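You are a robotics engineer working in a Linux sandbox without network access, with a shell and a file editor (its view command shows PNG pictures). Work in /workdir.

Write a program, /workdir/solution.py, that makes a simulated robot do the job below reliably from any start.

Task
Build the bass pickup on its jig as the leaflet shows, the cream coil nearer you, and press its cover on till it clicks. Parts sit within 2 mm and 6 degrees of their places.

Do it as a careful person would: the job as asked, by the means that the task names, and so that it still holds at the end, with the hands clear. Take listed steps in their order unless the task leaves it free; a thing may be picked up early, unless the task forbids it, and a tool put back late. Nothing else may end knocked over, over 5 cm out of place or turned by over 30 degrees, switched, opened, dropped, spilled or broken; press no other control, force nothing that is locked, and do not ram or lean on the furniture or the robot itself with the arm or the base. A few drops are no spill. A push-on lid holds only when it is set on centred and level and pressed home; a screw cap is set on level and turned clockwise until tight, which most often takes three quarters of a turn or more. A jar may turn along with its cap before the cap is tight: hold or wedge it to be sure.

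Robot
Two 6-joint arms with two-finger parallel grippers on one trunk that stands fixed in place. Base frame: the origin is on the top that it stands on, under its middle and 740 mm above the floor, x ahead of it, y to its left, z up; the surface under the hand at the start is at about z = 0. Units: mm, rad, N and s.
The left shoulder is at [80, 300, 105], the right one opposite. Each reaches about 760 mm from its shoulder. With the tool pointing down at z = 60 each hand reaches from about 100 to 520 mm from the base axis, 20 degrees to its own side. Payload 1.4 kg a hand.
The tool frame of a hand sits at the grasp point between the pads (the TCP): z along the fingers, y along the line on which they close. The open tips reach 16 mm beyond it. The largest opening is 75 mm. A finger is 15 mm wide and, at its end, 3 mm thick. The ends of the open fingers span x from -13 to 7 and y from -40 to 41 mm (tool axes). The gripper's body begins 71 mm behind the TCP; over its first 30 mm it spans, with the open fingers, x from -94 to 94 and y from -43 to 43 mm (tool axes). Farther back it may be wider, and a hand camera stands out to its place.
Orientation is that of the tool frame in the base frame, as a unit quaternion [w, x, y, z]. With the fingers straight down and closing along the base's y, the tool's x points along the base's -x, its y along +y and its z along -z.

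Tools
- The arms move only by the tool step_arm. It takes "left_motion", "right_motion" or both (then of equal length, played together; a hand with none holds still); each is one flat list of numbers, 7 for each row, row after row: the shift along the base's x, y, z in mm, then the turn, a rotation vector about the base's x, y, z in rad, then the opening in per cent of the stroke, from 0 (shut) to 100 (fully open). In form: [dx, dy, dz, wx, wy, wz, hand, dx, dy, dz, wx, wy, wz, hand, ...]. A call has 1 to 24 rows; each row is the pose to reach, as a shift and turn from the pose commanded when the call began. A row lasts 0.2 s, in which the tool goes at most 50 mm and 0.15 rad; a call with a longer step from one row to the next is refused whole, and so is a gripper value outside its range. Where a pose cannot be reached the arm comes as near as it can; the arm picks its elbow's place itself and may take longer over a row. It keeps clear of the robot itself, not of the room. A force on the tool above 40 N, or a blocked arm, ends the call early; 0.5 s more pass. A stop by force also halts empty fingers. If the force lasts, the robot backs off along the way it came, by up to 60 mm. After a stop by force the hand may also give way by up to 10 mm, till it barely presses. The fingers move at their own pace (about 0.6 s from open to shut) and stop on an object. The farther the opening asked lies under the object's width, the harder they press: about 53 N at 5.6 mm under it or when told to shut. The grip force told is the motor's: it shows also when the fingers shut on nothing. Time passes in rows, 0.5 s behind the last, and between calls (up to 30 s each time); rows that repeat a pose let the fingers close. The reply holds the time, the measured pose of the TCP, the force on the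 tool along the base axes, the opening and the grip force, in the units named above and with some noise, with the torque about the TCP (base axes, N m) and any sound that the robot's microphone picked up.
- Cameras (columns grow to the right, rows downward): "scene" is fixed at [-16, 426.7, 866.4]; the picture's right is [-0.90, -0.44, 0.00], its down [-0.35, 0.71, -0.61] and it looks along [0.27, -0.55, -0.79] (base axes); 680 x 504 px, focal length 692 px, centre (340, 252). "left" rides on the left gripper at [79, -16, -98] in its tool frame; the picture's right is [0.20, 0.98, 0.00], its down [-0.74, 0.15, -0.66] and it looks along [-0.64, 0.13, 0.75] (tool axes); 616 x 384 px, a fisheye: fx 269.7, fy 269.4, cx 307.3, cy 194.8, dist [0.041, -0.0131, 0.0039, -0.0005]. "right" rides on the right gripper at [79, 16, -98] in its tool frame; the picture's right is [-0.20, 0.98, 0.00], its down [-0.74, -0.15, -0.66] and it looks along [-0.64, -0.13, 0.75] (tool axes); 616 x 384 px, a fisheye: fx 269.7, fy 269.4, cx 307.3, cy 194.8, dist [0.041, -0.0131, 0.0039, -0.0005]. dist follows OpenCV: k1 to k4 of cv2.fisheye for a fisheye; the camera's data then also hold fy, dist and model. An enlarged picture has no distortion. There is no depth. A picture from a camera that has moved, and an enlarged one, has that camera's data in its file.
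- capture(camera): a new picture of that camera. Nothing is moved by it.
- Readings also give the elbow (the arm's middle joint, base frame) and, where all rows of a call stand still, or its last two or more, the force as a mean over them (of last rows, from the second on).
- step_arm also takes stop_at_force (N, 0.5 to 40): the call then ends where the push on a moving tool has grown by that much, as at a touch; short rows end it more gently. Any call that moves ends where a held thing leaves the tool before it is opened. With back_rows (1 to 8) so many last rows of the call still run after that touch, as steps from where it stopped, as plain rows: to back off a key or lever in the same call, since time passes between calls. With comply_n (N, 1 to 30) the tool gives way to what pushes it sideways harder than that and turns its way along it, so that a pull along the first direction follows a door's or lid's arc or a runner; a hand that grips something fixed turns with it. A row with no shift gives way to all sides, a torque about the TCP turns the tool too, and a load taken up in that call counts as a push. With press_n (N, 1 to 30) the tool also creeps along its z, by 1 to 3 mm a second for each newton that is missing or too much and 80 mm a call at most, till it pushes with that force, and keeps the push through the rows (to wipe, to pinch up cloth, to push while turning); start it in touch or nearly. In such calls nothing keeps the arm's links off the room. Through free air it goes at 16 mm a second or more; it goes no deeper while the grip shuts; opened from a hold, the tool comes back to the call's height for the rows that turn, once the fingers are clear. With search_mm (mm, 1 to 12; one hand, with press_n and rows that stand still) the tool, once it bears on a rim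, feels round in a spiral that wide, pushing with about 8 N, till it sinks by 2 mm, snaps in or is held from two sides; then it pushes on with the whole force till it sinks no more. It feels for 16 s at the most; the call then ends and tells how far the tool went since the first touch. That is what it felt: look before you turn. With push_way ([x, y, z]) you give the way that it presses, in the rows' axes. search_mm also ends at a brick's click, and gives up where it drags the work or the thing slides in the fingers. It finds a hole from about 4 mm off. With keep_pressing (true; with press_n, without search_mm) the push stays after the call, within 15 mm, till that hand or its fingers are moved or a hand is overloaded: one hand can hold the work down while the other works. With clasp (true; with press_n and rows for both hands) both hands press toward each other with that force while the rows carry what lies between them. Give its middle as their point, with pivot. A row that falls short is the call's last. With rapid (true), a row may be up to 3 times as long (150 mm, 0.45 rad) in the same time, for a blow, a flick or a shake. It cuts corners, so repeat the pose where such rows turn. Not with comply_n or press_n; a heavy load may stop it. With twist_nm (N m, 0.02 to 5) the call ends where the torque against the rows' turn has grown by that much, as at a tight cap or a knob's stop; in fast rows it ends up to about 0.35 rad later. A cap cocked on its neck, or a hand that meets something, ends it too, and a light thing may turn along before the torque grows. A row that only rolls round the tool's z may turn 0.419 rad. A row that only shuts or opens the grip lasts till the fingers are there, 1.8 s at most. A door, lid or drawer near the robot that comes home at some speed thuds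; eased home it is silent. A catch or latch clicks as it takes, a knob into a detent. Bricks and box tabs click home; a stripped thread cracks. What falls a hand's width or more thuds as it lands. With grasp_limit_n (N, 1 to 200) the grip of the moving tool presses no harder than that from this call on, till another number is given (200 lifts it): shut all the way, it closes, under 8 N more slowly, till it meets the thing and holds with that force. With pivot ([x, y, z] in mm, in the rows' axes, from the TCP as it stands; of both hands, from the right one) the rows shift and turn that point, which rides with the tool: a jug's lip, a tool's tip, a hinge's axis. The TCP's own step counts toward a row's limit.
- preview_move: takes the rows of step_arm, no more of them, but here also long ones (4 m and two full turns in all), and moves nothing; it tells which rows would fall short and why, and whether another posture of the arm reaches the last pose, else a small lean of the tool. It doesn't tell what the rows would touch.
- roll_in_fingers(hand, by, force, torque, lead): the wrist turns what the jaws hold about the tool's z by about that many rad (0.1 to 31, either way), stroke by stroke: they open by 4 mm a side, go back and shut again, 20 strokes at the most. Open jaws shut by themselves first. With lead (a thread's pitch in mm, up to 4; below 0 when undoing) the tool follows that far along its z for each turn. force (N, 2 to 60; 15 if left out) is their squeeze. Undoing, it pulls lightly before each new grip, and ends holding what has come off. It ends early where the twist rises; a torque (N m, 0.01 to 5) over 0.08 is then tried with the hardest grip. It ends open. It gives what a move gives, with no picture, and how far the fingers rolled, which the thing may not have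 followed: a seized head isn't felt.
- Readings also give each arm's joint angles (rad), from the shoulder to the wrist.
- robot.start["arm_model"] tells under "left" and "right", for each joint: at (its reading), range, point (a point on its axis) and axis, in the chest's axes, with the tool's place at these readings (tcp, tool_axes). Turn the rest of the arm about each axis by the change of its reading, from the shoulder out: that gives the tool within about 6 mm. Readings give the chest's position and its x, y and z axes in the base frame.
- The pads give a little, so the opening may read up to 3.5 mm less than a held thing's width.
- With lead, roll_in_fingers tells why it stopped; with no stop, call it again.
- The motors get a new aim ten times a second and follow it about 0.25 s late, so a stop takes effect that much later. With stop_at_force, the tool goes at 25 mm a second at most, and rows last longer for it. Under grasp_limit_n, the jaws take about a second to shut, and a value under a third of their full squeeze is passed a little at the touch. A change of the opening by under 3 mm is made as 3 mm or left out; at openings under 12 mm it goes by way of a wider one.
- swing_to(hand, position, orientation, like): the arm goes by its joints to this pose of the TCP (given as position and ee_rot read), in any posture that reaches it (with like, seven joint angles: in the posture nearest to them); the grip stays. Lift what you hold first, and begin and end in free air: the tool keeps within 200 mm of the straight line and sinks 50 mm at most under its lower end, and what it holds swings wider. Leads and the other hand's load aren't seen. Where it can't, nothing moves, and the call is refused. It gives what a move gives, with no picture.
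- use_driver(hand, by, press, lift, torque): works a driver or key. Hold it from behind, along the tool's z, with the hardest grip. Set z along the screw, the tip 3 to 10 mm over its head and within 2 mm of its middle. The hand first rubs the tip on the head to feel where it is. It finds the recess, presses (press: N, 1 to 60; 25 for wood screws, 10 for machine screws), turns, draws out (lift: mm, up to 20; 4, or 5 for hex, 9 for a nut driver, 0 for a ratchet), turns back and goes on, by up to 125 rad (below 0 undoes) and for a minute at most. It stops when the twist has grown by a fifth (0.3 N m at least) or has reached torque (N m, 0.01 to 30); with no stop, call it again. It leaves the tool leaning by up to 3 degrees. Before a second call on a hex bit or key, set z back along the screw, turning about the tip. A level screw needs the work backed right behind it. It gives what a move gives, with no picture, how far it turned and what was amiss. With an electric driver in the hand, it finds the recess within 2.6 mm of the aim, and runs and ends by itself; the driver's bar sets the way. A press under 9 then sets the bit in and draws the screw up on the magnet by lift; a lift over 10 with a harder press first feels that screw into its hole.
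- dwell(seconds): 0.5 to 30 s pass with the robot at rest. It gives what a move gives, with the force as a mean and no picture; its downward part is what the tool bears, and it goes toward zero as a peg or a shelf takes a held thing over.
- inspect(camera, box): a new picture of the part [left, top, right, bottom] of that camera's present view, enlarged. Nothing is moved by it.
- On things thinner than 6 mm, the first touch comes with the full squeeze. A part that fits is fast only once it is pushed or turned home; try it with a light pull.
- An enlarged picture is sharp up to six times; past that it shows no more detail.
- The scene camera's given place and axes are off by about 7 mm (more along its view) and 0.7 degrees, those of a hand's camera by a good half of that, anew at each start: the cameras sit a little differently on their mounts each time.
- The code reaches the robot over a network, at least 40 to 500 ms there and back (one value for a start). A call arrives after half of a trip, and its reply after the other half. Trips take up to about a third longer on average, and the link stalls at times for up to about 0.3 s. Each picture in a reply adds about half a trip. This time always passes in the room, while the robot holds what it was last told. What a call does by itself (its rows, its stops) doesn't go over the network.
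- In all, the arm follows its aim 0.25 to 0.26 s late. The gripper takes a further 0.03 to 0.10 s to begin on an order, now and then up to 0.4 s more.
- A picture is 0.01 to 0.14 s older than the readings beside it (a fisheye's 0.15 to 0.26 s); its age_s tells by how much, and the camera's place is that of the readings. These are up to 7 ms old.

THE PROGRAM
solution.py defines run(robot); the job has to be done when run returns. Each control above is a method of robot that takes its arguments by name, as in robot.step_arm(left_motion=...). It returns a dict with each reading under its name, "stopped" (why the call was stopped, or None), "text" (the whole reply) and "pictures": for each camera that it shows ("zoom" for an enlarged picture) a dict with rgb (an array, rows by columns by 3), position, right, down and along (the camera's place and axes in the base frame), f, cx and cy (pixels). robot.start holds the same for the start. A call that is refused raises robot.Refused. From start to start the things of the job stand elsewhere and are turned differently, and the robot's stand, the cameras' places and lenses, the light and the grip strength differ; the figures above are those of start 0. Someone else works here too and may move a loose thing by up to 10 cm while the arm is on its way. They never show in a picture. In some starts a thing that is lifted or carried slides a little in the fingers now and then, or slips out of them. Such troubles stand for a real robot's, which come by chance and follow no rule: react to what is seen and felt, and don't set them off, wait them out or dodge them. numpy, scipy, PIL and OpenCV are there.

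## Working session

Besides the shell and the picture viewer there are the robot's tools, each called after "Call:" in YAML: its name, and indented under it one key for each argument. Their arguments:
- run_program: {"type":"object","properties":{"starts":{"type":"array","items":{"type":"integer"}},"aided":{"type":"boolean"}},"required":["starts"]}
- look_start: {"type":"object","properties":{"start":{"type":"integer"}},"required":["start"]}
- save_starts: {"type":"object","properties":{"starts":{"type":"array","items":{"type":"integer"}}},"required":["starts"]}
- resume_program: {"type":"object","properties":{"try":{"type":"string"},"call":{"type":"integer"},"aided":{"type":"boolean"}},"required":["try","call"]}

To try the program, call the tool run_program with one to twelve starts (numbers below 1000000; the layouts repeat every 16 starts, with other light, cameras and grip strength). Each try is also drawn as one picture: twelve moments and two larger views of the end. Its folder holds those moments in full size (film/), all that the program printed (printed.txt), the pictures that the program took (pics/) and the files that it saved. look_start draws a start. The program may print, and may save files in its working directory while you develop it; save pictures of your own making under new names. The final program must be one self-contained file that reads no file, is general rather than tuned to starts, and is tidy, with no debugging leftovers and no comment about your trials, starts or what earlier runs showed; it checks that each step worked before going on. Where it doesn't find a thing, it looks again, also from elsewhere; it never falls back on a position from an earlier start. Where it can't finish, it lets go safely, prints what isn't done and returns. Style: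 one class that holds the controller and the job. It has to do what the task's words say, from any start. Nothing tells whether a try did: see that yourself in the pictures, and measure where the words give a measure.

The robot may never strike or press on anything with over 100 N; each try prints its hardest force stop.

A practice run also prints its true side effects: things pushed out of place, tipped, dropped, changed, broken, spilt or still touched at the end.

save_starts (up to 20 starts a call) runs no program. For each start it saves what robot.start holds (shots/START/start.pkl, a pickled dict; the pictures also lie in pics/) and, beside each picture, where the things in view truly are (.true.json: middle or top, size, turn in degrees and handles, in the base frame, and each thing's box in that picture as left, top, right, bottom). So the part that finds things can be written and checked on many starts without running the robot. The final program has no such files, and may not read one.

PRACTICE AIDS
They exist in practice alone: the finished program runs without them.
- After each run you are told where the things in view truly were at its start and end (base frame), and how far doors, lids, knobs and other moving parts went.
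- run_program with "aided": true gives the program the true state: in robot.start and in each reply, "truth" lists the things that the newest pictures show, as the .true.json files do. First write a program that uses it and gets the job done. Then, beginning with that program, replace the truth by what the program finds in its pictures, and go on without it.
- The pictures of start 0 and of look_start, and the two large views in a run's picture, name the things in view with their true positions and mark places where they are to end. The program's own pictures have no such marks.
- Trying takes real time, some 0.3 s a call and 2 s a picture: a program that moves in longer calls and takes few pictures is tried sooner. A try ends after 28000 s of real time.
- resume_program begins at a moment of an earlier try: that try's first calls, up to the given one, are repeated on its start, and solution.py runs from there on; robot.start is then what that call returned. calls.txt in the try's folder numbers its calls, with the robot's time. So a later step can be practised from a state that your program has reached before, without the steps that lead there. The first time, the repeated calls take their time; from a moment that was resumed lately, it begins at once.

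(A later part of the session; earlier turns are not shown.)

Call:
run_program:
  starts: [196,197,198,199,200,201,202,203,204,205,206,207]

```text
start 196: the program ran to its end; ended at 1486 s after 633 calls; force stops 0; side effects: none; picture: runs/046_start196/film.png
truly, at the start (base frame, mm): base plate middle [439.0, 87.0, 19.0], turned -74.0 degrees; bar magnet middle [374.0, 36.0, 18.0], turned -90.0 degrees; maple spacer middle [463.0, -82.0, 18.0], turned -90.0 degrees; maple spacer middle [429.0, -82.0, 18.0], turned -90.0 degrees; cream coil middle [310.0, 70.0, 7.0], turned -64.0 degrees; black coil middle [148.0, -152.0, 7.0], turned 155.0 degrees; pole piece middle [419.0, -321.0, 12.0], turned 144.0 degrees; pole piece middle [492.0, -205.0, 12.0], turned 48.0 degrees; pole piece middle [227.0, -165.0, 12.0], turned 113.0 degrees; pole piece middle [519.0, -84.0, 12.0], turned -98.0 degrees; pole piece middle [238.0, 115.0, 12.0], turned -165.0 degrees; pole piece middle [246.0, -194.0, 12.0], turned 92.0 degrees; pole piece middle [262.0, -239.0, 12.0], turned -148.0 degrees; pole piece middle [280.0, -285.0, 12.0], turned -92.0 degrees; pickup cover middle [208.0, -270.0, 11.0], turned -83.0 degrees; guitar polish bottle middle [399.0, -418.0, 45.0], turned -90.0 degrees
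truly, at the end (base frame, mm): base plate middle [454.0, 89.0, 19.0], turned -53.0 degrees; bar magnet middle [374.0, 36.0, 18.0], turned -90.0 degrees; maple spacer middle [463.0, -82.0, 18.0], turned -90.0 degrees; maple spacer middle [429.0, -82.0, 18.0], turned -90.0 degrees; cream coil middle [310.0, 70.0, 7.0], turned -64.0 degrees; black coil middle [148.0, -152.0, 7.0], turned 155.0 degrees; pole piece middle [419.0, -321.0, 12.0], turned 144.0 degrees; pole piece middle [492.0, -205.0, 12.0], turned 48.0 degrees; pole piece middle [227.0, -165.0, 12.0], turned 113.0 degrees; pole piece middle [519.0, -84.0, 12.0], turned -98.0 degrees; pole piece middle [238.0, 115.0, 12.0], turned -165.0 degrees; pole piece middle [246.0, -194.0, 12.0], turned 92.0 degrees; pole piece middle [262.0, -239.0, 12.0], turned -148.0 degrees; pole piece middle [280.0, -285.0, 12.0], turned -92.0 degrees; pickup cover middle [208.0, -270.0, 11.0], turned -83.0 degrees; pickup parts board middle [417.0, -82.0, 8.0], turned -90.0 degrees
Trying again: the fingers did not close on the plate.
Trying again: no grasp of the plate is within reach.
Trying again: no grasp of the plate with its posts for a handle is within reach.
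Trying again: no grasp of the plate is within reach.
Trying again: no grasp of the plate with its posts for a handle is within reach.
Trying again: no grasp of the plate is within reach.
Trying again: no grasp of the plate with its posts for a handle is within reach.
Trying again: no grasp of the plate is within reach.
Trying again: no grasp of the plate with its posts for a handle is within reach.
Trying again: no grasp of the plate is within reach.
Trying again: no grasp of the plate with its posts for a handle is within reach.
Trying again: no grasp of the plate is within reach.
Trying again: no grasp of the plate with its posts for a handle is within reach.
Trying again: no grasp of the plate is within reach.
Trying again: no grasp of the plate with its posts for a handle is within reach.
Stopped: the plate could not be put in its place. Not fitted: plate, magnet, spacer, spacer, black coil, cream coil, pole, pole, pole, pole, pole, pole, pole, pole, cover.

start 197: the program ran to its end; ended at 3258 s after 1377 calls; force stops 0; side effects: none; picture: runs/046_start197/film.png
truly, at the start (base frame, mm): base plate middle [482.0, 85.0, 21.0], turned -111.0 degrees; bar magnet middle [392.0, 0.0, 18.0], turned -86.0 degrees; maple spacer middle [489.0, -110.0, 18.0], turned -86.0 degrees; maple spacer middle [455.0, -113.0, 18.0], turned -86.0 degrees; cream coil middle [261.0, 51.0, 7.0], turned -99.0 degrees; black coil middle [153.0, 68.0, 7.0], turned 38.0 degrees; pole piece middle [278.0, -279.0, 12.0], turned 138.0 degrees; pole piece middle [197.0, -41.0, 12.0], turned -28.0 degrees; pole piece middle [282.0, -331.0, 12.0], turned -164.0 degrees; pole piece middle [297.0, -21.0, 12.0], turned 51.0 degrees; pole piece middle [240.0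, -236.0, 12.0], turned -74.0 degrees; pole piece middle [135.0, -14.0, 12.0], turned -101.0 degrees; pole piece middle [406.0, -125.0, 20.0], turned -88.0 degrees; pole piece middle [362.0, -372.0, 12.0], turned -153.0 degrees; pickup cover middle [187.0, -326.0, 11.0], turned -133.0 degrees; guitar polish bottle middle [399.0, -468.0, 45.0], turned -90.0 degrees
truly, at the end (base frame, mm): base plate middle [267.0, -132.0, 25.0], turned -90.0 degrees; bar magnet middle [267.0, -132.0, 23.0], turned -90.0 degrees; maple spacer middle [286.0, -132.0, 23.0], turned 90.0 degrees; maple spacer middle [248.0, -132.0, 23.0], turned 90.0 degrees; cream coil middle [256.0, -131.0, 32.0], turned -90.0 degrees; black coil middle [278.0, -132.0, 32.0], turned 90.0 degrees; pole piece middle [278.0, -160.0, 32.0], turned 123.0 degrees; pole piece middle [256.0, -122.0, 32.0], turned -177.0 degrees; pole piece middle [279.0, -141.0, 32.0], turned -168.0 degrees; pole piece middle [256.0, -141.0, 32.0], turned -35.0 degrees; pole piece middle [279.0, -103.0, 32.0], turned 12.0 degrees; pole piece middle [256.0, -103.0, 32.0], turned -43.0 degrees; pole piece middle [256.0, -160.0, 32.0], turned -88.0 degrees; pole piece middle [279.0, -122.0, 32.0], turned 146.0 degrees; pickup cover middle [267.0, -132.0, 31.0], turned -90.0 degrees; pickup parts board middle [444.0, -114.0, 8.0], turned -86.0 degrees
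Trying again: the plate is not where it was seen.
Trying again: the fingers did not close on the plate.
Trying again: the plate is not where it was seen.
Trying again: the fingers did not close on the plate.
Trying again: the fingers did not get down beside the plate with its posts for a handle.
Trying again: no grasp of the plate is within reach.
Trying again: the plate with its posts for a handle is not where it was seen.
Trying again: the fingers did not get down beside the plate.
Trying again: the fingers did not get down beside the plate.
The pickup is built and its cover has clicked home.

start 198: the program ran to its end; ended at 1005 s after 506 calls; force stops 0; side effects: none; picture: runs/046_start198/film.png
truly, at the start (base frame, mm): base plate middle [439.0, -14.0, 22.0], turned -90.0 degrees; bar magnet middle [374.0, -14.0, 18.0], turned -90.0 degrees; maple spacer middle [463.0, -132.0, 18.0], turned -90.0 degrees; maple spacer middle [429.0, -132.0, 18.0], turned -90.0 degrees; cream coil middle [190.0, -182.0, 7.0], turned 120.0 degrees; black coil middle [311.0, 37.0, 7.0], turned -91.0 degrees; pole piece middle [274.0, -281.0, 12.0], turned -57.0 degrees; pole piece middle [445.0, -384.0, 12.0], turned -14.0 degrees; pole piece middle [407.0, -371.0, 12.0], turned -140.0 degrees; pole piece middle [326.0, -232.0, 12.0], turned -171.0 degrees; pole piece middle [254.0, 47.0, 12.0], turned -49.0 degrees; pole piece middle [209.0, -92.0, 12.0], turned -104.0 degrees; pole piece middle [517.0, -159.0, 12.0], turned 36.0 degrees; pole piece middle [175.0, -311.0, 12.0], turned 119.0 degrees; pickup cover middle [67.0, -108.0, 11.0], turned -36.0 degrees; guitar polish bottle middle [399.0, -468.0, 45.0], turned -90.0 degrees
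truly, at the end (base frame, mm): base plate middle [267.0, -132.0, 25.0], turned -90.0 degrees; bar magnet middle [267.0, -133.0, 23.0], turned -90.0 degrees; cream coil middle [255.0, -133.0, 32.0], turned 90.0 degrees; black coil middle [279.0, -133.0, 32.0], turned -90.0 degrees; pole piece middle [278.0, -142.0, 32.0], turned 56.0 degrees; pole piece middle [255.0, -123.0, 32.0], turned -76.0 degrees; pole piece middle [279.0, -161.0, 32.0], turned 146.0 degrees; pole piece middle [255.0, -142.0, 32.0], turned -157.0 degrees; pole piece middle [255.0, -104.0, 32.0], turned -16.0 degrees; pole piece middle [278.0, -104.0, 32.0], turned -102.0 degrees; pole piece middle [255.0, -161.0, 32.0], turned 125.0 degrees; pole piece middle [278.0, -123.0, 32.0], turned 174.0 degrees; pickup cover middle [267.0, -132.0, 31.0], turned 91.0 degrees; pickup parts board middle [417.0, -132.0, 8.0], turned -90.0 degrees; short tone bar middle [279.0, 593.0, 7.0], turned 0.0 degrees; long tone bar middle [451.0, 555.0, 7.0], turned 0.0 degrees
The pickup is built and its cover has clicked home.

start 199: the program ran to its end; ended at 1481 s after 716 calls; force stops 0; side effects: none; picture: runs/046_start199/film.png
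truly, at the start (base frame, mm): base plate middle [440.0, -13.0, 22.0], turned -89.0 degrees; bar magnet middle [375.0, -15.0, 18.0], turned -89.0 degrees; maple spacer middle [466.0, -131.0, 18.0], turned -89.0 degrees; maple spacer middle [432.0, -132.0, 18.0], turned -89.0 degrees; cream coil middle [82.0, -88.0, 7.0], turned 18.0 degrees; black coil middle [160.0, 59.0, 7.0], turned -107.0 degrees; pole piece middle [322.0, -262.0, 12.0], turned -161.0 degrees; pole piece middle [161.0, -62.0, 12.0], turned 142.0 degrees; pole piece middle [369.0, -249.0, 20.0], turned 36.0 degrees; pole piece middle [189.0, -99.0, 12.0], turned -105.0 degrees; pole piece middle [446.0, -337.0, 5.0], turned 0.0 degrees; pole piece middle [451.0, -363.0, 12.0], turned 25.0 degrees; pole piece middle [369.0, -130.0, 20.0], turned 179.0 degrees; pole piece middle [385.0, -159.0, 20.0], turned -34.0 degrees; pickup cover middle [212.0, -297.0, 11.0], turned -118.0 degrees; guitar polish bottle middle [399.0, -468.0, 45.0], turned -90.0 degrees
truly, at the end (base frame, mm): base plate middle [267.0, -132.0, 25.0], turned -90.0 degrees; bar magnet middle [267.0, -132.0, 23.0], turned -90.0 degrees; maple spacer middle [248.0, -132.0, 23.0], turned 90.0 degrees; maple spacer middle [286.0, -132.0, 23.0], turned -90.0 degrees; cream coil middle [256.0, -132.0, 32.0], turned 90.0 degrees; black coil middle [278.0, -132.0, 32.0], turned -90.0 degrees; pole piece middle [278.0, -141.0, 32.0], turned -76.0 degrees; pole piece middle [278.0, -122.0, 32.0], turned 56.0 degrees; pole piece middle [256.0, -122.0, 32.0], turned 34.0 degrees; pole piece middle [278.0, -103.0, 32.0], turned 102.0 degrees; pole piece middle [256.0, -160.0, 32.0], turned -11.0 degrees; pole piece middle [279.0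, -160.0, 32.0], turned -79.0 degrees; pole piece middle [256.0, -103.0, 32.0], turned -136.0 degrees; pole piece middle [256.0, -141.0, 32.0], turned -33.0 degrees; pickup cover middle [267.0, -132.0, 31.0], turned -90.0 degrees; pickup parts board middle [420.0, -132.0, 8.0], turned -89.0 degrees
Trying again: the plate slipped out of the fingers.
Trying again: the fingers did not close on the plate.
Trying again: the fingers did not get down beside the plate.
The pickup is built and its cover has clicked home.

start 200: the program ran to its end; ended at 1326 s after 647 calls; force stops 0; side effects: none; picture: runs/046_start200/film.png
truly, at the start (base frame, mm): base plate middle [150.0, 15.0, 7.0], turned -56.0 degrees; bar magnet middle [374.0, -14.0, 18.0], turned -90.0 degrees; maple spacer middle [463.0, -132.0, 18.0], turned -90.0 degrees; maple spacer middle [429.0, -132.0, 18.0], turned -90.0 degrees; cream coil middle [241.0, 28.0, 7.0], turned -33.0 degrees; black coil middle [175.0, -79.0, 7.0], turned 29.0 degrees; pole piece middle [175.0, -140.0, 12.0], turned -127.0 degrees; pole piece middle [502.0, -302.0, 12.0], turned 126.0 degrees; pole piece middle [246.0, -267.0, 12.0], turned -49.0 degrees; pole piece middle [495.0, -80.0, 12.0], turned 32.0 degrees; pole piece middle [325.0, -245.0, 12.0], turned 10.0 degrees; pole piece middle [482.0, 73.0, 12.0], turned 46.0 degrees; pole piece middle [489.0, -21.0, 12.0], turned 100.0 degrees; pole piece middle [134.0, -207.0, 12.0], turned 131.0 degrees; pickup cover middle [187.0, -340.0, 11.0], turned 174.0 degrees; guitar polish bottle middle [399.0, -468.0, 45.0], turned -90.0 degrees
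truly, at the end (base frame, mm): base plate middle [267.0, -132.0, 25.0], turned -90.0 degrees; bar magnet middle [267.0, -132.0, 23.0], turned -90.0 degrees; maple spacer middle [286.0, -132.0, 23.0], turned -90.0 degrees; maple spacer middle [248.0, -132.0, 23.0], turned -90.0 degrees; cream coil middle [255.0, -132.0, 32.0], turned 91.0 degrees; black coil middle [279.0, -132.0, 32.0], turned 90.0 degrees; pole piece middle [279.0, -142.0, 32.0], turned 63.0 degrees; pole piece middle [256.0, -161.0, 32.0], turned 17.0 degrees; pole piece middle [279.0, -123.0, 32.0], turned -56.0 degrees; pole piece middle [256.0, -123.0, 32.0], turned -101.0 degrees; pole piece middle [279.0, -161.0, 32.0], turned 11.0 degrees; pole piece middle [256.0, -142.0, 32.0], turned 55.0 degrees; pole piece middle [256.0, -104.0, 32.0], turned 109.0 degrees; pole piece middle [279.0, -104.0, 32.0], turned 126.0 degrees; pickup cover middle [267.0, -132.0, 31.0], turned -90.0 degrees; pickup parts board middle [417.0, -132.0, 8.0], turned -90.0 degrees
Trying again: the black coil is not where it was seen.
Trying again: the cover is not home.
The pickup is built and its cover has clicked home.

start 201: the program ran to its end; ended at 1126 s after 606 calls; force stops 0; side effects: none; picture: runs/046_start201/film.png
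truly, at the start (base frame, mm): base plate middle [177.0, 62.0, 20.0], turned 163.0 degrees; bar magnet middle [374.0, 36.0, 18.0], turned -90.0 degrees; maple spacer middle [463.0, -82.0, 18.0], turned -90.0 degrees; maple spacer middle [429.0, -82.0, 18.0], turned -90.0 degrees; cream coil middle [277.0, 77.0, 7.0], turned -121.0 degrees; black coil middle [161.0, 38.0, 7.0], turned -106.0 degrees; pole piece middle [493.0, -265.0, 5.0], turned -90.0 degrees; pole piece middle [206.0, -229.0, 12.0], turned -7.0 degrees; pole piece middle [335.0, -22.0, 12.0], turned -157.0 degrees; pole piece middle [248.0, -232.0, 12.0], turned -33.0 degrees; pole piece middle [215.0, -68.0, 12.0], turned 169.0 degrees; pole piece middle [364.0, -308.0, 12.0], turned 135.0 degrees; pole piece middle [301.0, -187.0, 12.0], turned 62.0 degrees; pole piece middle [506.0, 68.0, 12.0], turned -108.0 degrees; pickup cover middle [125.0, -120.0, 11.0], turned -140.0 degrees; guitar polish bottle middle [399.0, -418.0, 45.0], turned -90.0 degrees
truly, at the end (base frame, mm): base plate middle [267.0, -82.0, 25.0], turned -90.0 degrees; bar magnet middle [267.0, -82.0, 23.0], turned -90.0 degrees; maple spacer middle [286.0, -83.0, 23.0], turned -90.0 degrees; maple spacer middle [247.0, -82.0, 23.0], turned -90.0 degrees; cream coil middle [255.0, -82.0, 32.0], turned -90.0 degrees; black coil middle [278.0, -82.0, 32.0], turned -90.0 degrees; pole piece middle [255.0, -110.0, 32.0], turned 97.0 degrees; pole piece middle [278.0, -54.0, 32.0], turned -142.0 degrees; pole piece middle [278.0, -92.0, 32.0], turned -157.0 degrees; pole piece middle [255.0, -54.0, 32.0], turned 77.0 degrees; pole piece middle [278.0, -111.0, 32.0], turned 169.0 degrees; pole piece middle [278.0, -73.0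, 32.0], turned 58.0 degrees; pole piece middle [255.0, -73.0, 32.0], turned 150.0 degrees; pole piece middle [255.0, -92.0, 32.0], turned -79.0 degrees; pickup cover middle [267.0, -82.0, 31.0], turned -89.0 degrees; pickup parts board middle [417.0, -82.0, 8.0], turned -90.0 degrees
Trying again: the pole does not show in the fingers.
Trying again: the fingers did not get down beside the pole.
The pickup is built and its cover has clicked home.

start 202: the program ran to its end; ended at 1258 s after 662 calls; force stops 0; side effects: none; picture: runs/046_start202/film.png
truly, at the start (base frame, mm): base plate middle [133.0, 7.0, 14.0], turned -15.0 degrees; bar magnet middle [374.0, -14.0, 18.0], turned -90.0 degrees; maple spacer middle [463.0, -132.0, 18.0], turned -90.0 degrees; maple spacer middle [429.0, -132.0, 18.0], turned -90.0 degrees; cream coil middle [126.0, -151.0, 7.0], turned -7.0 degrees; black coil middle [142.0, -39.0, 7.0], turned -167.0 degrees; pole piece middle [368.0, -261.0, 20.0], turned -64.0 degrees; pole piece middle [320.0, -138.0, 12.0], turned -40.0 degrees; pole piece middle [509.0, -300.0, 12.0], turned 7.0 degrees; pole piece middle [502.0, -204.0, 12.0], turned -155.0 degrees; pole piece middle [391.0, -70.0, 20.0], turned -21.0 degrees; pole piece middle [321.0, -235.0, 12.0], turned -124.0 degrees; pole piece middle [374.0, -107.0, 20.0], turned -173.0 degrees; pole piece middle [162.0, -192.0, 12.0], turned -71.0 degrees; pickup cover middle [247.0, -351.0, 11.0], turned -162.0 degrees; guitar polish bottle middle [399.0, -468.0, 45.0], turned -90.0 degrees
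truly, at the end (base frame, mm): base plate middle [267.0, -132.0, 25.0], turned 90.0 degrees; bar magnet middle [267.0, -132.0, 23.0], turned -90.0 degrees; maple spacer middle [248.0, -132.0, 23.0], turned 90.0 degrees; cream coil middle [256.0, -132.0, 32.0], turned 90.0 degrees; black coil middle [279.0, -132.0, 32.0], turned -90.0 degrees; pole piece middle [256.0, -160.0, 32.0], turned -61.0 degrees; pole piece middle [279.0, -123.0, 32.0], turned -33.0 degrees; pole piece middle [279.0, -142.0, 32.0], turned 101.0 degrees; pole piece middle [256.0, -104.0, 32.0], turned 114.0 degrees; pole piece middle [256.0, -142.0, 32.0], turned 24.0 degrees; pole piece middle [279.0, -161.0, 32.0], turned -34.0 degrees; pole piece middle [256.0, -123.0, 32.0], turned -100.0 degrees; pole piece middle [279.0, -104.0, 32.0], turned 169.0 degrees; pickup cover middle [267.0, -132.0, 31.0], turned -89.0 degrees; pickup parts board middle [417.0, -132.0, 8.0], turned -90.0 degrees; short tone bar middle [279.0, 593.0, 7.0], turned 0.0 degrees
Trying again: the plate slipped out of the fingers.
Trying again: the cover is not home.
The pickup is built and its cover has clicked home.

start 203: the program ran to its end; ended at 1512 s after 802 calls; force stops 0; side effects: none; picture: runs/046_start203/film.png
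truly, at the start (base frame, mm): base plate middle [461.0, -58.0, 15.0], turned -88.0 degrees; bar magnet middle [353.0, -62.0, 18.0], turned -88.0 degrees; maple spacer middle [446.0, -177.0, 18.0], turned -88.0 degrees; maple spacer middle [412.0, -178.0, 18.0], turned -88.0 degrees; cream coil middle [75.0, -114.0, 7.0], turned 149.0 degrees; black coil middle [163.0, -236.0, 7.0], turned 135.0 degrees; pole piece middle [366.0, -339.0, 20.0], turned -70.0 degrees; pole piece middle [187.0, -169.0, 12.0], turned -160.0 degrees; pole piece middle [419.0, -433.0, 12.0], turned 150.0 degrees; pole piece middle [505.0, -245.0, 12.0], turned 103.0 degrees; pole piece middle [462.0, -236.0, 20.0], turned -8.0 degrees; pole piece middle [266.0, -77.0, 12.0], turned -31.0 degrees; pole piece middle [502.0, -361.0, 12.0], turned 163.0 degrees; pole piece middle [248.0, -312.0, 12.0], turned -139.0 degrees; pickup cover middle [343.0, -424.0, 11.0], turned -172.0 degrees; pickup parts board middle [400.0, -178.0, 8.0], turned -88.0 degrees
truly, at the end (base frame, mm): base plate middle [267.0, -182.0, 25.0], turned 90.0 degrees; cream coil middle [256.0, -183.0, 32.0], turned 90.0 degrees; black coil middle [278.0, -182.0, 32.0], turned -90.0 degrees; pole piece middle [278.0, -211.0, 32.0], turned -160.0 degrees; pole piece middle [279.0, -154.0, 32.0], turned 34.0 degrees; pole piece middle [256.0, -154.0, 32.0], turned 149.0 degrees; pole piece middle [256.0, -192.0, 32.0], turned 32.0 degrees; pole piece middle [256.0, -211.0, 32.0], turned -23.0 degrees; pole piece middle [279.0, -192.0, 32.0], turned -124.0 degrees; pole piece middle [256.0, -173.0, 32.0], turned 76.0 degrees; pole piece middle [279.0, -173.0, 32.0], turned -50.0 degrees; pickup cover middle [267.0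, -182.0, 31.0], turned -89.0 degrees; pickup parts board middle [400.0, -178.0, 8.0], turned -88.0 degrees; short tone bar middle [279.0, 543.0, 7.0], turned 0.0 degrees; long tone bar middle [451.0, 505.0, 7.0], turned 0.0 degrees; transverse bar middle [439.0, 543.0, 9.0], turned 0.0 degrees
Trying again: the fingers did not get down beside the plate.
Trying again: the fingers did not close on the plate.
Trying again: the plate is not home.
Trying again: the magnet slipped out of the fingers.
The pickup is built and its cover has clicked home.

start 204: the program ran to its end; ended at 1153 s after 558 calls; force stops 0; side effects: none; picture: runs/046_start204/film.png
truly, at the start (base frame, mm): base plate middle [454.0, -231.0, 11.0], turned -89.0 degrees; bar magnet middle [324.0, 36.0, 18.0], turned -90.0 degrees; maple spacer middle [413.0, -82.0, 18.0], turned -90.0 degrees; maple spacer middle [379.0, -82.0, 18.0], turned -90.0 degrees; cream coil middle [114.0, 109.0, 7.0], turned -96.0 degrees; black coil middle [98.0, -85.0, 7.0], turned -46.0 degrees; pole piece middle [288.0, 89.0, 5.0], turned 91.0 degrees; pole piece middle [310.0, -211.0, 20.0], turned 87.0 degrees; pole piece middle [387.0, 32.0, 20.0], turned -37.0 degrees; pole piece middle [166.0, -261.0, 12.0], turned 138.0 degrees; pole piece middle [468.0, 17.0, 12.0], turned 23.0 degrees; pole piece middle [151.0, -185.0, 12.0], turned -125.0 degrees; pole piece middle [226.0, 66.0, 12.0], turned 13.0 degrees; pole piece middle [272.0, -286.0, 12.0], turned 37.0 degrees; pickup cover middle [352.0, -347.0, 11.0], turned -178.0 degrees; soundhole humidifier middle [408.0, -418.0, 37.0], turned -90.0 degrees
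truly, at the end (base frame, mm): base plate middle [217.0, -82.0, 25.0], turned -90.0 degrees; bar magnet middle [217.0, -82.0, 23.0], turned -90.0 degrees; maple spacer middle [197.0, -82.0, 23.0], turned -90.0 degrees; maple spacer middle [236.0, -82.0, 23.0], turned -90.0 degrees; cream coil middle [206.0, -83.0, 32.0], turned -90.0 degrees; black coil middle [229.0, -82.0, 32.0], turned 90.0 degrees; pole piece middle [206.0, -111.0, 32.0], turned -26.0 degrees; pole piece middle [206.0, -73.0, 32.0], turned 84.0 degrees; pole piece middle [206.0, -92.0, 32.0], turned -158.0 degrees; pole piece middle [229.0, -73.0, 32.0], turned 170.0 degrees; pole piece middle [229.0, -111.0, 32.0], turned -126.0 degrees; pole piece middle [206.0, -54.0, 32.0], turned 70.0 degrees; pole piece middle [229.0, -92.0, 32.0], turned -168.0 degrees; pole piece middle [229.0, -54.0, 32.0], turned 10.0 degrees; pickup cover middle [217.0, -82.0, 31.0], turned -90.0 degrees; pickup parts board middle [367.0, -82.0, 8.0], turned -90.0 degrees
Trying again: the fingers did not get down beside the plate.
Trying again: the fingers did not get down beside the plate.
The pickup is built and its cover has clicked home.

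start 205: the program ran to its end; ended at 1747 s after 808 calls; force stops 0; side effects: none; picture: runs/046_start205/film.png
truly, at the start (base frame, mm): base plate middle [266.0, 16.0, 16.0], turned -104.0 degrees; bar magnet middle [374.0, -14.0, 18.0], turned -90.0 degrees; maple spacer middle [463.0, -132.0, 18.0], turned -90.0 degrees; maple spacer middle [429.0, -132.0, 18.0], turned -90.0 degrees; cream coil middle [298.0, 34.0, 7.0], turned -82.0 degrees; black coil middle [151.0, -34.0, 7.0], turned -161.0 degrees; pole piece middle [460.0, -80.0, 20.0], turned 97.0 degrees; pole piece middle [366.0, -250.0, 20.0], turned -21.0 degrees; pole piece middle [345.0, -71.0, 12.0], turned -17.0 degrees; pole piece middle [521.0, -99.0, 12.0], turned -38.0 degrees; pole piece middle [169.0, -152.0, 12.0], turned 98.0 degrees; pole piece middle [399.0, -371.0, 12.0], turned 81.0 degrees; pole piece middle [508.0, 30.0, 12.0], turned 120.0 degrees; pole piece middle [524.0, -58.0, 12.0], turned 58.0 degrees; pickup cover middle [174.0, -227.0, 11.0], turned 149.0 degrees; guitar polish bottle middle [399.0, -468.0, 45.0], turned -90.0 degrees
truly, at the end (base frame, mm): base plate middle [267.0, -132.0, 25.0], turned -90.0 degrees; bar magnet middle [267.0, -132.0, 23.0], turned -90.0 degrees; maple spacer middle [287.0, -132.0, 23.0], turned 90.0 degrees; cream coil middle [256.0, -132.0, 32.0], turned -90.0 degrees; black coil middle [279.0, -132.0, 32.0], turned -90.0 degrees; pole piece middle [256.0, -142.0, 32.0], turned 9.0 degrees; pole piece middle [256.0, -123.0, 32.0], turned 46.0 degrees; pole piece middle [256.0, -104.0, 32.0], turned -14.0 degrees; pole piece middle [279.0, -141.0, 32.0], turned 55.0 degrees; pole piece middle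 [279.0, -103.0, 32.0], turned 56.0 degrees; pole piece middle [279.0, -122.0, 32.0], turned 79.0 degrees; pole piece middle [279.0, -161.0, 32.0], turned -100.0 degrees; pole piece middle [256.0, -161.0, 32.0], turned -138.0 degrees; pickup cover middle [267.0, -132.0, 31.0], turned -89.0 degrees; pickup parts board middle [417.0, -132.0, 8.0], turned -90.0 degrees; short tone bar middle [279.0, 593.0, 7.0], turned 0.0 degrees
Trying again: the spacer is not home.
Trying again: the pole slipped out of the fingers.
Trying again: the fingers did not close on the pole.
Trying again: the pole slipped out of the fingers.
The pickup is built and its cover has clicked home.

start 206: the program ran to its end; ended at 955 s after 532 calls; force stops 0; side effects: none; picture: runs/046_start206/film.png
truly, at the start (base frame, mm): base plate middle [180.0, 73.0, 14.0], turned 179.0 degrees; bar magnet middle [297.0, 18.0, 18.0], turned -90.0 degrees; maple spacer middle [387.0, -100.0, 18.0], turned -90.0 degrees; maple spacer middle [353.0, -100.0, 18.0], turned -90.0 degrees; cream coil middle [239.0, 21.0, 7.0], turned -87.0 degrees; black coil middle [86.0, -60.0, 7.0], turned -170.0 degrees; pole piece middle [161.0, -11.0, 12.0], turned 26.0 degrees; pole piece middle [226.0, -244.0, 12.0], turned -139.0 degrees; pole piece middle [301.0, -103.0, 20.0], turned 98.0 degrees; pole piece middle [127.0, -113.0, 12.0], turned 118.0 degrees; pole piece middle [402.0, -278.0, 20.0], turned -32.0 degrees; pole piece middle [157.0, -269.0, 12.0], turned -34.0 degrees; pole piece middle [376.0, 25.0, 20.0], turned 112.0 degrees; pole piece middle [467.0, -139.0, 12.0], turned 53.0 degrees; pickup cover middle [223.0, -325.0, 11.0], turned -99.0 degrees; soundhole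 humidifier middle [408.0, -468.0, 37.0], turned -90.0 degrees
truly, at the end (base frame, mm): base plate middle [217.0, -132.0, 25.0], turned 90.0 degrees; bar magnet middle [217.0, -131.0, 23.0], turned -90.0 degrees; cream coil middle [206.0, -132.0, 32.0], turned -90.0 degrees; black coil middle [229.0, -132.0, 32.0], turned -90.0 degrees; pole piece middle [229.0, -160.0, 32.0], turned -79.0 degrees; pole piece middle [229.0, -103.0, 32.0], turned 126.0 degrees; pole piece middle [206.0, -122.0, 32.0], turned 100.0 degrees; pole piece middle [229.0, -141.0, 32.0], turned 180.0 degrees; pole piece middle [206.0, -141.0, 32.0], turned -33.0 degrees; pole piece middle [229.0, -122.0, 32.0], turned -65.0 degrees; pole piece middle [206.0, -160.0, 32.0], turned 21.0 degrees; pole piece middle [206.0, -103.0, 32.0], turned -35.0 degrees; pickup cover middle [217.0, -132.0, 31.0], turned -90.0 degrees; pickup parts board middle [341.0, -100.0, 8.0], turned -90.0 degrees; short tone bar middle [229.0, 593.0, 7.0], turned 0.0 degrees; long tone bar middle [401.0, 555.0, 7.0], turned 0.0 degrees
The pickup is built and its cover has clicked home.

start 207: the program ran to its end; ended at 1754 s after 977 calls; force stops 0; side effects: none; picture: runs/046_start207/film.png
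truly, at the start (base frame, mm): base plate middle [185.0, 16.0, 7.0], turned -179.0 degrees; bar magnet middle [274.0, -14.0, 18.0], turned -90.0 degrees; maple spacer middle [363.0, -132.0, 18.0], turned -90.0 degrees; maple spacer middle [329.0, -132.0, 18.0], turned -90.0 degrees; cream coil middle [416.0, -259.0, 7.0], turned -88.0 degrees; black coil middle [8.0, -88.0, 7.0], turned 27.0 degrees; pole piece middle [351.0, -354.0, 12.0], turned -162.0 degrees; pole piece middle [-19.0, -149.0, 12.0], turned 74.0 degrees; pole piece middle [338.0, -78.0, 20.0], turned -174.0 degrees; pole piece middle [110.0, -238.0, 12.0], turned -140.0 degrees; pole piece middle [424.0, -78.0, 12.0], turned 7.0 degrees; pole piece middle [16.0, -149.0, 12.0], turned -46.0 degrees; pole piece middle [257.0, -248.0, 20.0], turned 102.0 degrees; pole piece middle [309.0, -167.0, 20.0], turned 174.0 degrees; pickup cover middle [202.0, -297.0, 11.0], turned -94.0 degrees; leaflet middle [541.0, 423.0, 133.0], turned -90.0 degrees
truly, at the end (base frame, mm): base plate middle [167.0, -132.0, 25.0], turned -90.0 degrees; bar magnet middle [167.0, -132.0, 23.0], turned -90.0 degrees; maple spacer middle [148.0, -132.0, 23.0], turned -90.0 degrees; cream coil middle [155.0, -131.0, 32.0], turned 90.0 degrees; black coil middle [179.0, -132.0, 32.0], turned -90.0 degrees; pole piece middle [155.0, -122.0, 32.0], turned -73.0 degrees; pole piece middle [178.0, -122.0, 32.0], turned -140.0 degrees; pole piece middle [156.0, -160.0, 32.0], turned -82.0 degrees; pole piece middle [178.0, -160.0, 32.0], turned 169.0 degrees; pole piece middle [178.0, -141.0, 32.0], turned -82.0 degrees; pole piece middle [179.0, -103.0, 32.0], turned -57.0 degrees; pole piece middle [155.0, -103.0,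 32.0], turned -80.0 degrees; pole piece middle [155.0, -141.0, 32.0], turned -54.0 degrees; pickup cover middle [154.0, -334.0, 11.0], turned -92.0 degrees; long tone bar middle [351.0, 555.0, 7.0], turned 0.0 degrees; pickup parts board middle [317.0, -132.0, 8.0], turned -90.0 degrees
Trying again: the pole is not where it was seen.
Trying again: no grasp of the cover is within reach.
Trying again: no grasp of the cover is within reach.
Trying again: no grasp of the cover is within reach.
Trying again: no grasp of the cover is within reach.
Trying again: no grasp of the cover is within reach.
Trying again: no grasp of the cover is within reach.
Trying again: no grasp of the cover is within reach.
Trying again: no grasp of the cover is within reach.
Trying again: no grasp of the cover is within reach.
Trying again: no grasp of the cover is within reach.
Trying again: no grasp of the cover is within reach.
Trying again: no grasp of the cover is within reach.
Trying again: no grasp of the cover is within reach.
Trying again: no grasp of the cover is within reach.
Trying again: no grasp of the cover is within reach.
Stopped: the cover could not be put in its place. Not fitted: cover.
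```

```bash
cd /workdir; for r in runs/03[56]_*; do echo $r $(grep -c . $r/calls.txt) $(grep "Trying" $r/printed.txt | cut -c15-60 | tr '\n' '|'); done; diff dev/src_v21/h_hand.py dev/src/h_hand.py | head -150
```

```text
runs/035_start176 544
runs/035_start179 566
runs/035_start181 642 the plate slipped out of the fingers.|the fingers did not get down beside the plate.|the fingers did not get down beside the plate.|the cover slipped out of the fingers.|
runs/035_start183 537
runs/035_start189 500
runs/035_start191 652 the magnet is not home.|
runs/036_start177 527
runs/036_start178 576
runs/036_start180 534
runs/036_start182 475
runs/036_start184 597 the plate slipped out of the fingers.|the cover is not home.|
runs/036_start185 616 the magnet is not home.|
runs/036_start186 477
runs/036_start187 611 the plate slipped out of the fingers.|the spacer is not home.|
runs/036_start188 554
runs/036_start190 657 the black coil slipped out of the fingers.|
21c21
<         top = apply(part.pose, (0, 0, KINDS[part.kind].top))
---
>         top, goal = apply(part.pose, (0, grip[1, 3], KINDS[part.kind].top)), part.pose @ grip
23,24c23
<         R = (part.pose @ grip)[:3, :3]
<         hand = frame(R, top - R @ [np.clip(-60 * R[2, 0], -5.6, 5.6), 0, 0.2])
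---
>         hand = frame(goal[:3, :3], top - goal[:3, :3] @ [np.clip(-60 * grip[2, 0], -5.6, 5.6), 0, 0.2])
27a27,28
>         if "out of reach" in self.reading["text"]:
>             higher = min(higher, 0)
29a31,32
>         if norm((goal - hand)[:2, 3]) > 7:
>             self.glide(shift(*(goal - hand)[:2, 3]) @ self.hand, 10)
32c35
<             self.forget(part)
---
>             self.lose(part)
50c53
<             raise self.Setback(f"the fingers did not get down beside the {part.kind}")
---
>             raise self.Blocked(f"the fingers did not get down beside the {part.kind}")
78,79c81,82
<             self.forget(part)
<             raise self.Setback(f"the fingers did not close on the {part.kind}")
---
>             self.lose(part)
>             raise self.Blocked(f"the fingers did not close on the {part.kind}")
142c145,148
<             self.play([self.pose_at(self.q)] * 2, press_n=4, search_mm=2 + radius, push_way=[0, 0, -1])
---
>             self.touch_down()
>             self.note("plain", part.pose[2, 3] - seat[2, 3], caught)  #D
>             if part.pose[2, 3] - seat[2, 3] >= caught:
>                 self.play([self.pose_at(self.q)] * 2, press_n=4, search_mm=2 + radius, push_way=[0, 0, -1])
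208a215
>         """Opens the fingers and draws them off upward, along their faces."""
211c218,219
<         self.glide(shift(z=22) @ self.hand, 6)
---
>         across = self.hand[:3, 1]
>         self.glide(shift(*22 * ((0, 0, 1) - across[2] * across)) @ self.hand, 6)
228,234c236,275
<     def make_room(self, pole, seat, anyway):
<         """Moves a lying pole into the open, by its sides or its ends, unless it can be set upright from where it is."""
<         pick = next(self.ranked_picks(pole, seat), None)
<         if pick is None or pick.cost > 36 or anyway:
<             sides = lying_grasp(90, 12)
<             self.pick(pole, None, [(sides, 0), (turn(90) @ sides, 2), (shift(3) @ turn(90) @ sides, 3)])
<             self.set_aside(pole, shift(z=4.75) @ turn(0, -90) @ shift(z=-12), [lying_grasp(55)])
---
>     def hemmed_in(self, part, seat=None):
>         """Whether a part lies so near other things that no usual grasp is promising."""
>         return next((pick.cost for pick in self.ranked_picks(part, seat)), np.inf) > 36
> 
>     def free_pole(self, pole):
>         """Moves a lying pole into the open, by its sides or its ends, where it can be set upright."""
>         ends = [(end_grasp(tilt, beside), 2 + abs(beside) / 2)
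>                 for tilt, beside in ((0, 0), (0, 3), (0, 5.5), (20, -2), (20, -4.5), (39, -2), (39, -3.5))]
>         self.pick(pole, None, [(lying_grasp(90, 12), 0)] + ends)
>         self.set_aside(pole, shift(z=4.75) @ turn(0, -90) @ shift(z=-12), [lying_grasp(55)])
> 
>     def drag_clear(self, part):
>         """Presses the shut fingers on a part that they cannot get around, and drags it toward open ground."""
>         x, y, z = KINDS[part.kind].blocks[0][3:6]
>         tops = [(inv(shift(z=2 * z + 2) @ turn(yaw, -tilt) @ DOWN), 0) for yaw, tilt in product((0, 90), TILTS[:4])]
>         grip = self.approach(part, None, tops)
>         sides, margins = (apply(part.pose, patch(np.linspace(-x, x, 15), (-w, w), z + 1)) for w in (y, y + 9))
> 
>         def hindrance(way):
>             passed, end = sides + np.linspace(0.1, 1, 10)[:, None, None] * way, shift(*way) @ part.pose @ grip
>             return (np.maximum(-self.clearance(passed, part), 0).sum() / 2 + 5 * np.sum(self.inland(sides + way) < 5)
>                     + np.sum(self.clearance(margins + way, part) < 0) + norm(way) / 15 + 100 * (self.hover(end) is None)
>                     + max(self.awkwardness(shift(*-back * way) @ end, 0, part) for back in (0, 0.3, 0.6)) / 4)
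> 
>         bearings = heading(part.pose) + np.arange(0, 360, 30)
>         way = min((length * turn(yaw)[:3, 0] for length in (15, 30, 45, 70, 100) for yaw in bearings), key=hindrance)
>         self.note("drag", way, hindrance(way), hindrance(0 * way))  #D
>         self.glide(shift(z=4) @ part.pose @ grip, 8)
>         self.touch_down()
>         start = self.hand
>         self.bear_down(5, [inv(start) @ shift(*way * min(k / 20, 1)) @ start for k in range(24)])
>         part.pose = shift(*self.hand[:2, 3] - start[:2, 3]) @ part.pose
>         self.glide(shift(z=15) @ self.hand, 6)
> 
>     def topple(self, part):
>         """Sets a held part that stands on its side down aslant, so that it falls flat."""
>         kind = KINDS[part.kind]
>         aslant = turn(0, 0, 45) @ shift(y=kind.width / 2)
>         self.set_aside(part, aslant, [])
>         part.pose = part.pose @ inv(aslant) @ shift(y=-kind.top / 2)
238c279,280
<         first, last = (inv(shift(0, -1, 3.6) @ turn(90, -tilt) @ DOWN) for tilt in (-30, 42))
---
>         first, last = (inv(shift(0, -1, 3.6) @ turn(90, -tilt) @ DOWN) for tilt in (-24, 42))
>         spacer.kind = "spacer" + TIPPED
244a287,312
>     def take(self, part, seat, stuck):
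>         """Gets a part into the fingers the right way up; one that is `stuck` has withstood the usual grasps."""
>         if lies(part.pose):
>             if stuck or self.hemmed_in(part, seat):
>                 self.free_pole(part)
>         elif stuck and part.kind == "plate":
>             part.kind += BY_POSTS
>         elif stuck and part.kind != "pole":
>             self.drag_clear(part)
>         for _ in range(2):
>             if plain(part.kind) in BARS and self.hemmed_in(part):
>                 self.drag_clear(part)
>         for _ in range(3):
>             tipped = part.kind.endswith(TIPPED)
>             self.pick(part, None if tipped else seat)
>             if plain(part.kind) == "spacer" and self.gap > ON_ITS_SIDE:
>                 self.turn_over(part)
>             elif not tipped:
>                 return
>             elif plain(part.kind) == "spacer":
>                 self.put_down(part.home)
>             else:
>                 self.topple(part)
>             part.kind = plain(part.kind)
>         raise self.Setback(f"the {part.kind} does not stay the right way up")
> 
316c384
<             self.forget(part)
---
>             self.lose(part)
326c394
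<                 self.forget(part)
---
>                 self.lose(part)
342,343c410,411
<         self.tried, self.clicked, seat = [], False, host.pose @ local
<         for attempt in range(12):
---
>         self.tried, self.clicked, seat, blocked = [], False, host.pose @ local, 0
>         for _ in range(15):
348c416
<                 self.note("==", kind, part.pose[:3, 3], lean(part.pose), self.reading["t"])  #D
---
>                 self.note("==", part.kind, part.pose[:3, 3], lean(part.pose), self.reading["t"])  #D
350,355c418,421
<                 if lies(part.pose):
<                     self.make_room(part, seat, attempt % 3 == 2)
<                 self.pick(part, seat)
<                 if kind == "spacer" and self.gap > ON_ITS_SIDE:
<                     self.turn_over(part)
<                     self.pick(part, seat)
---
```

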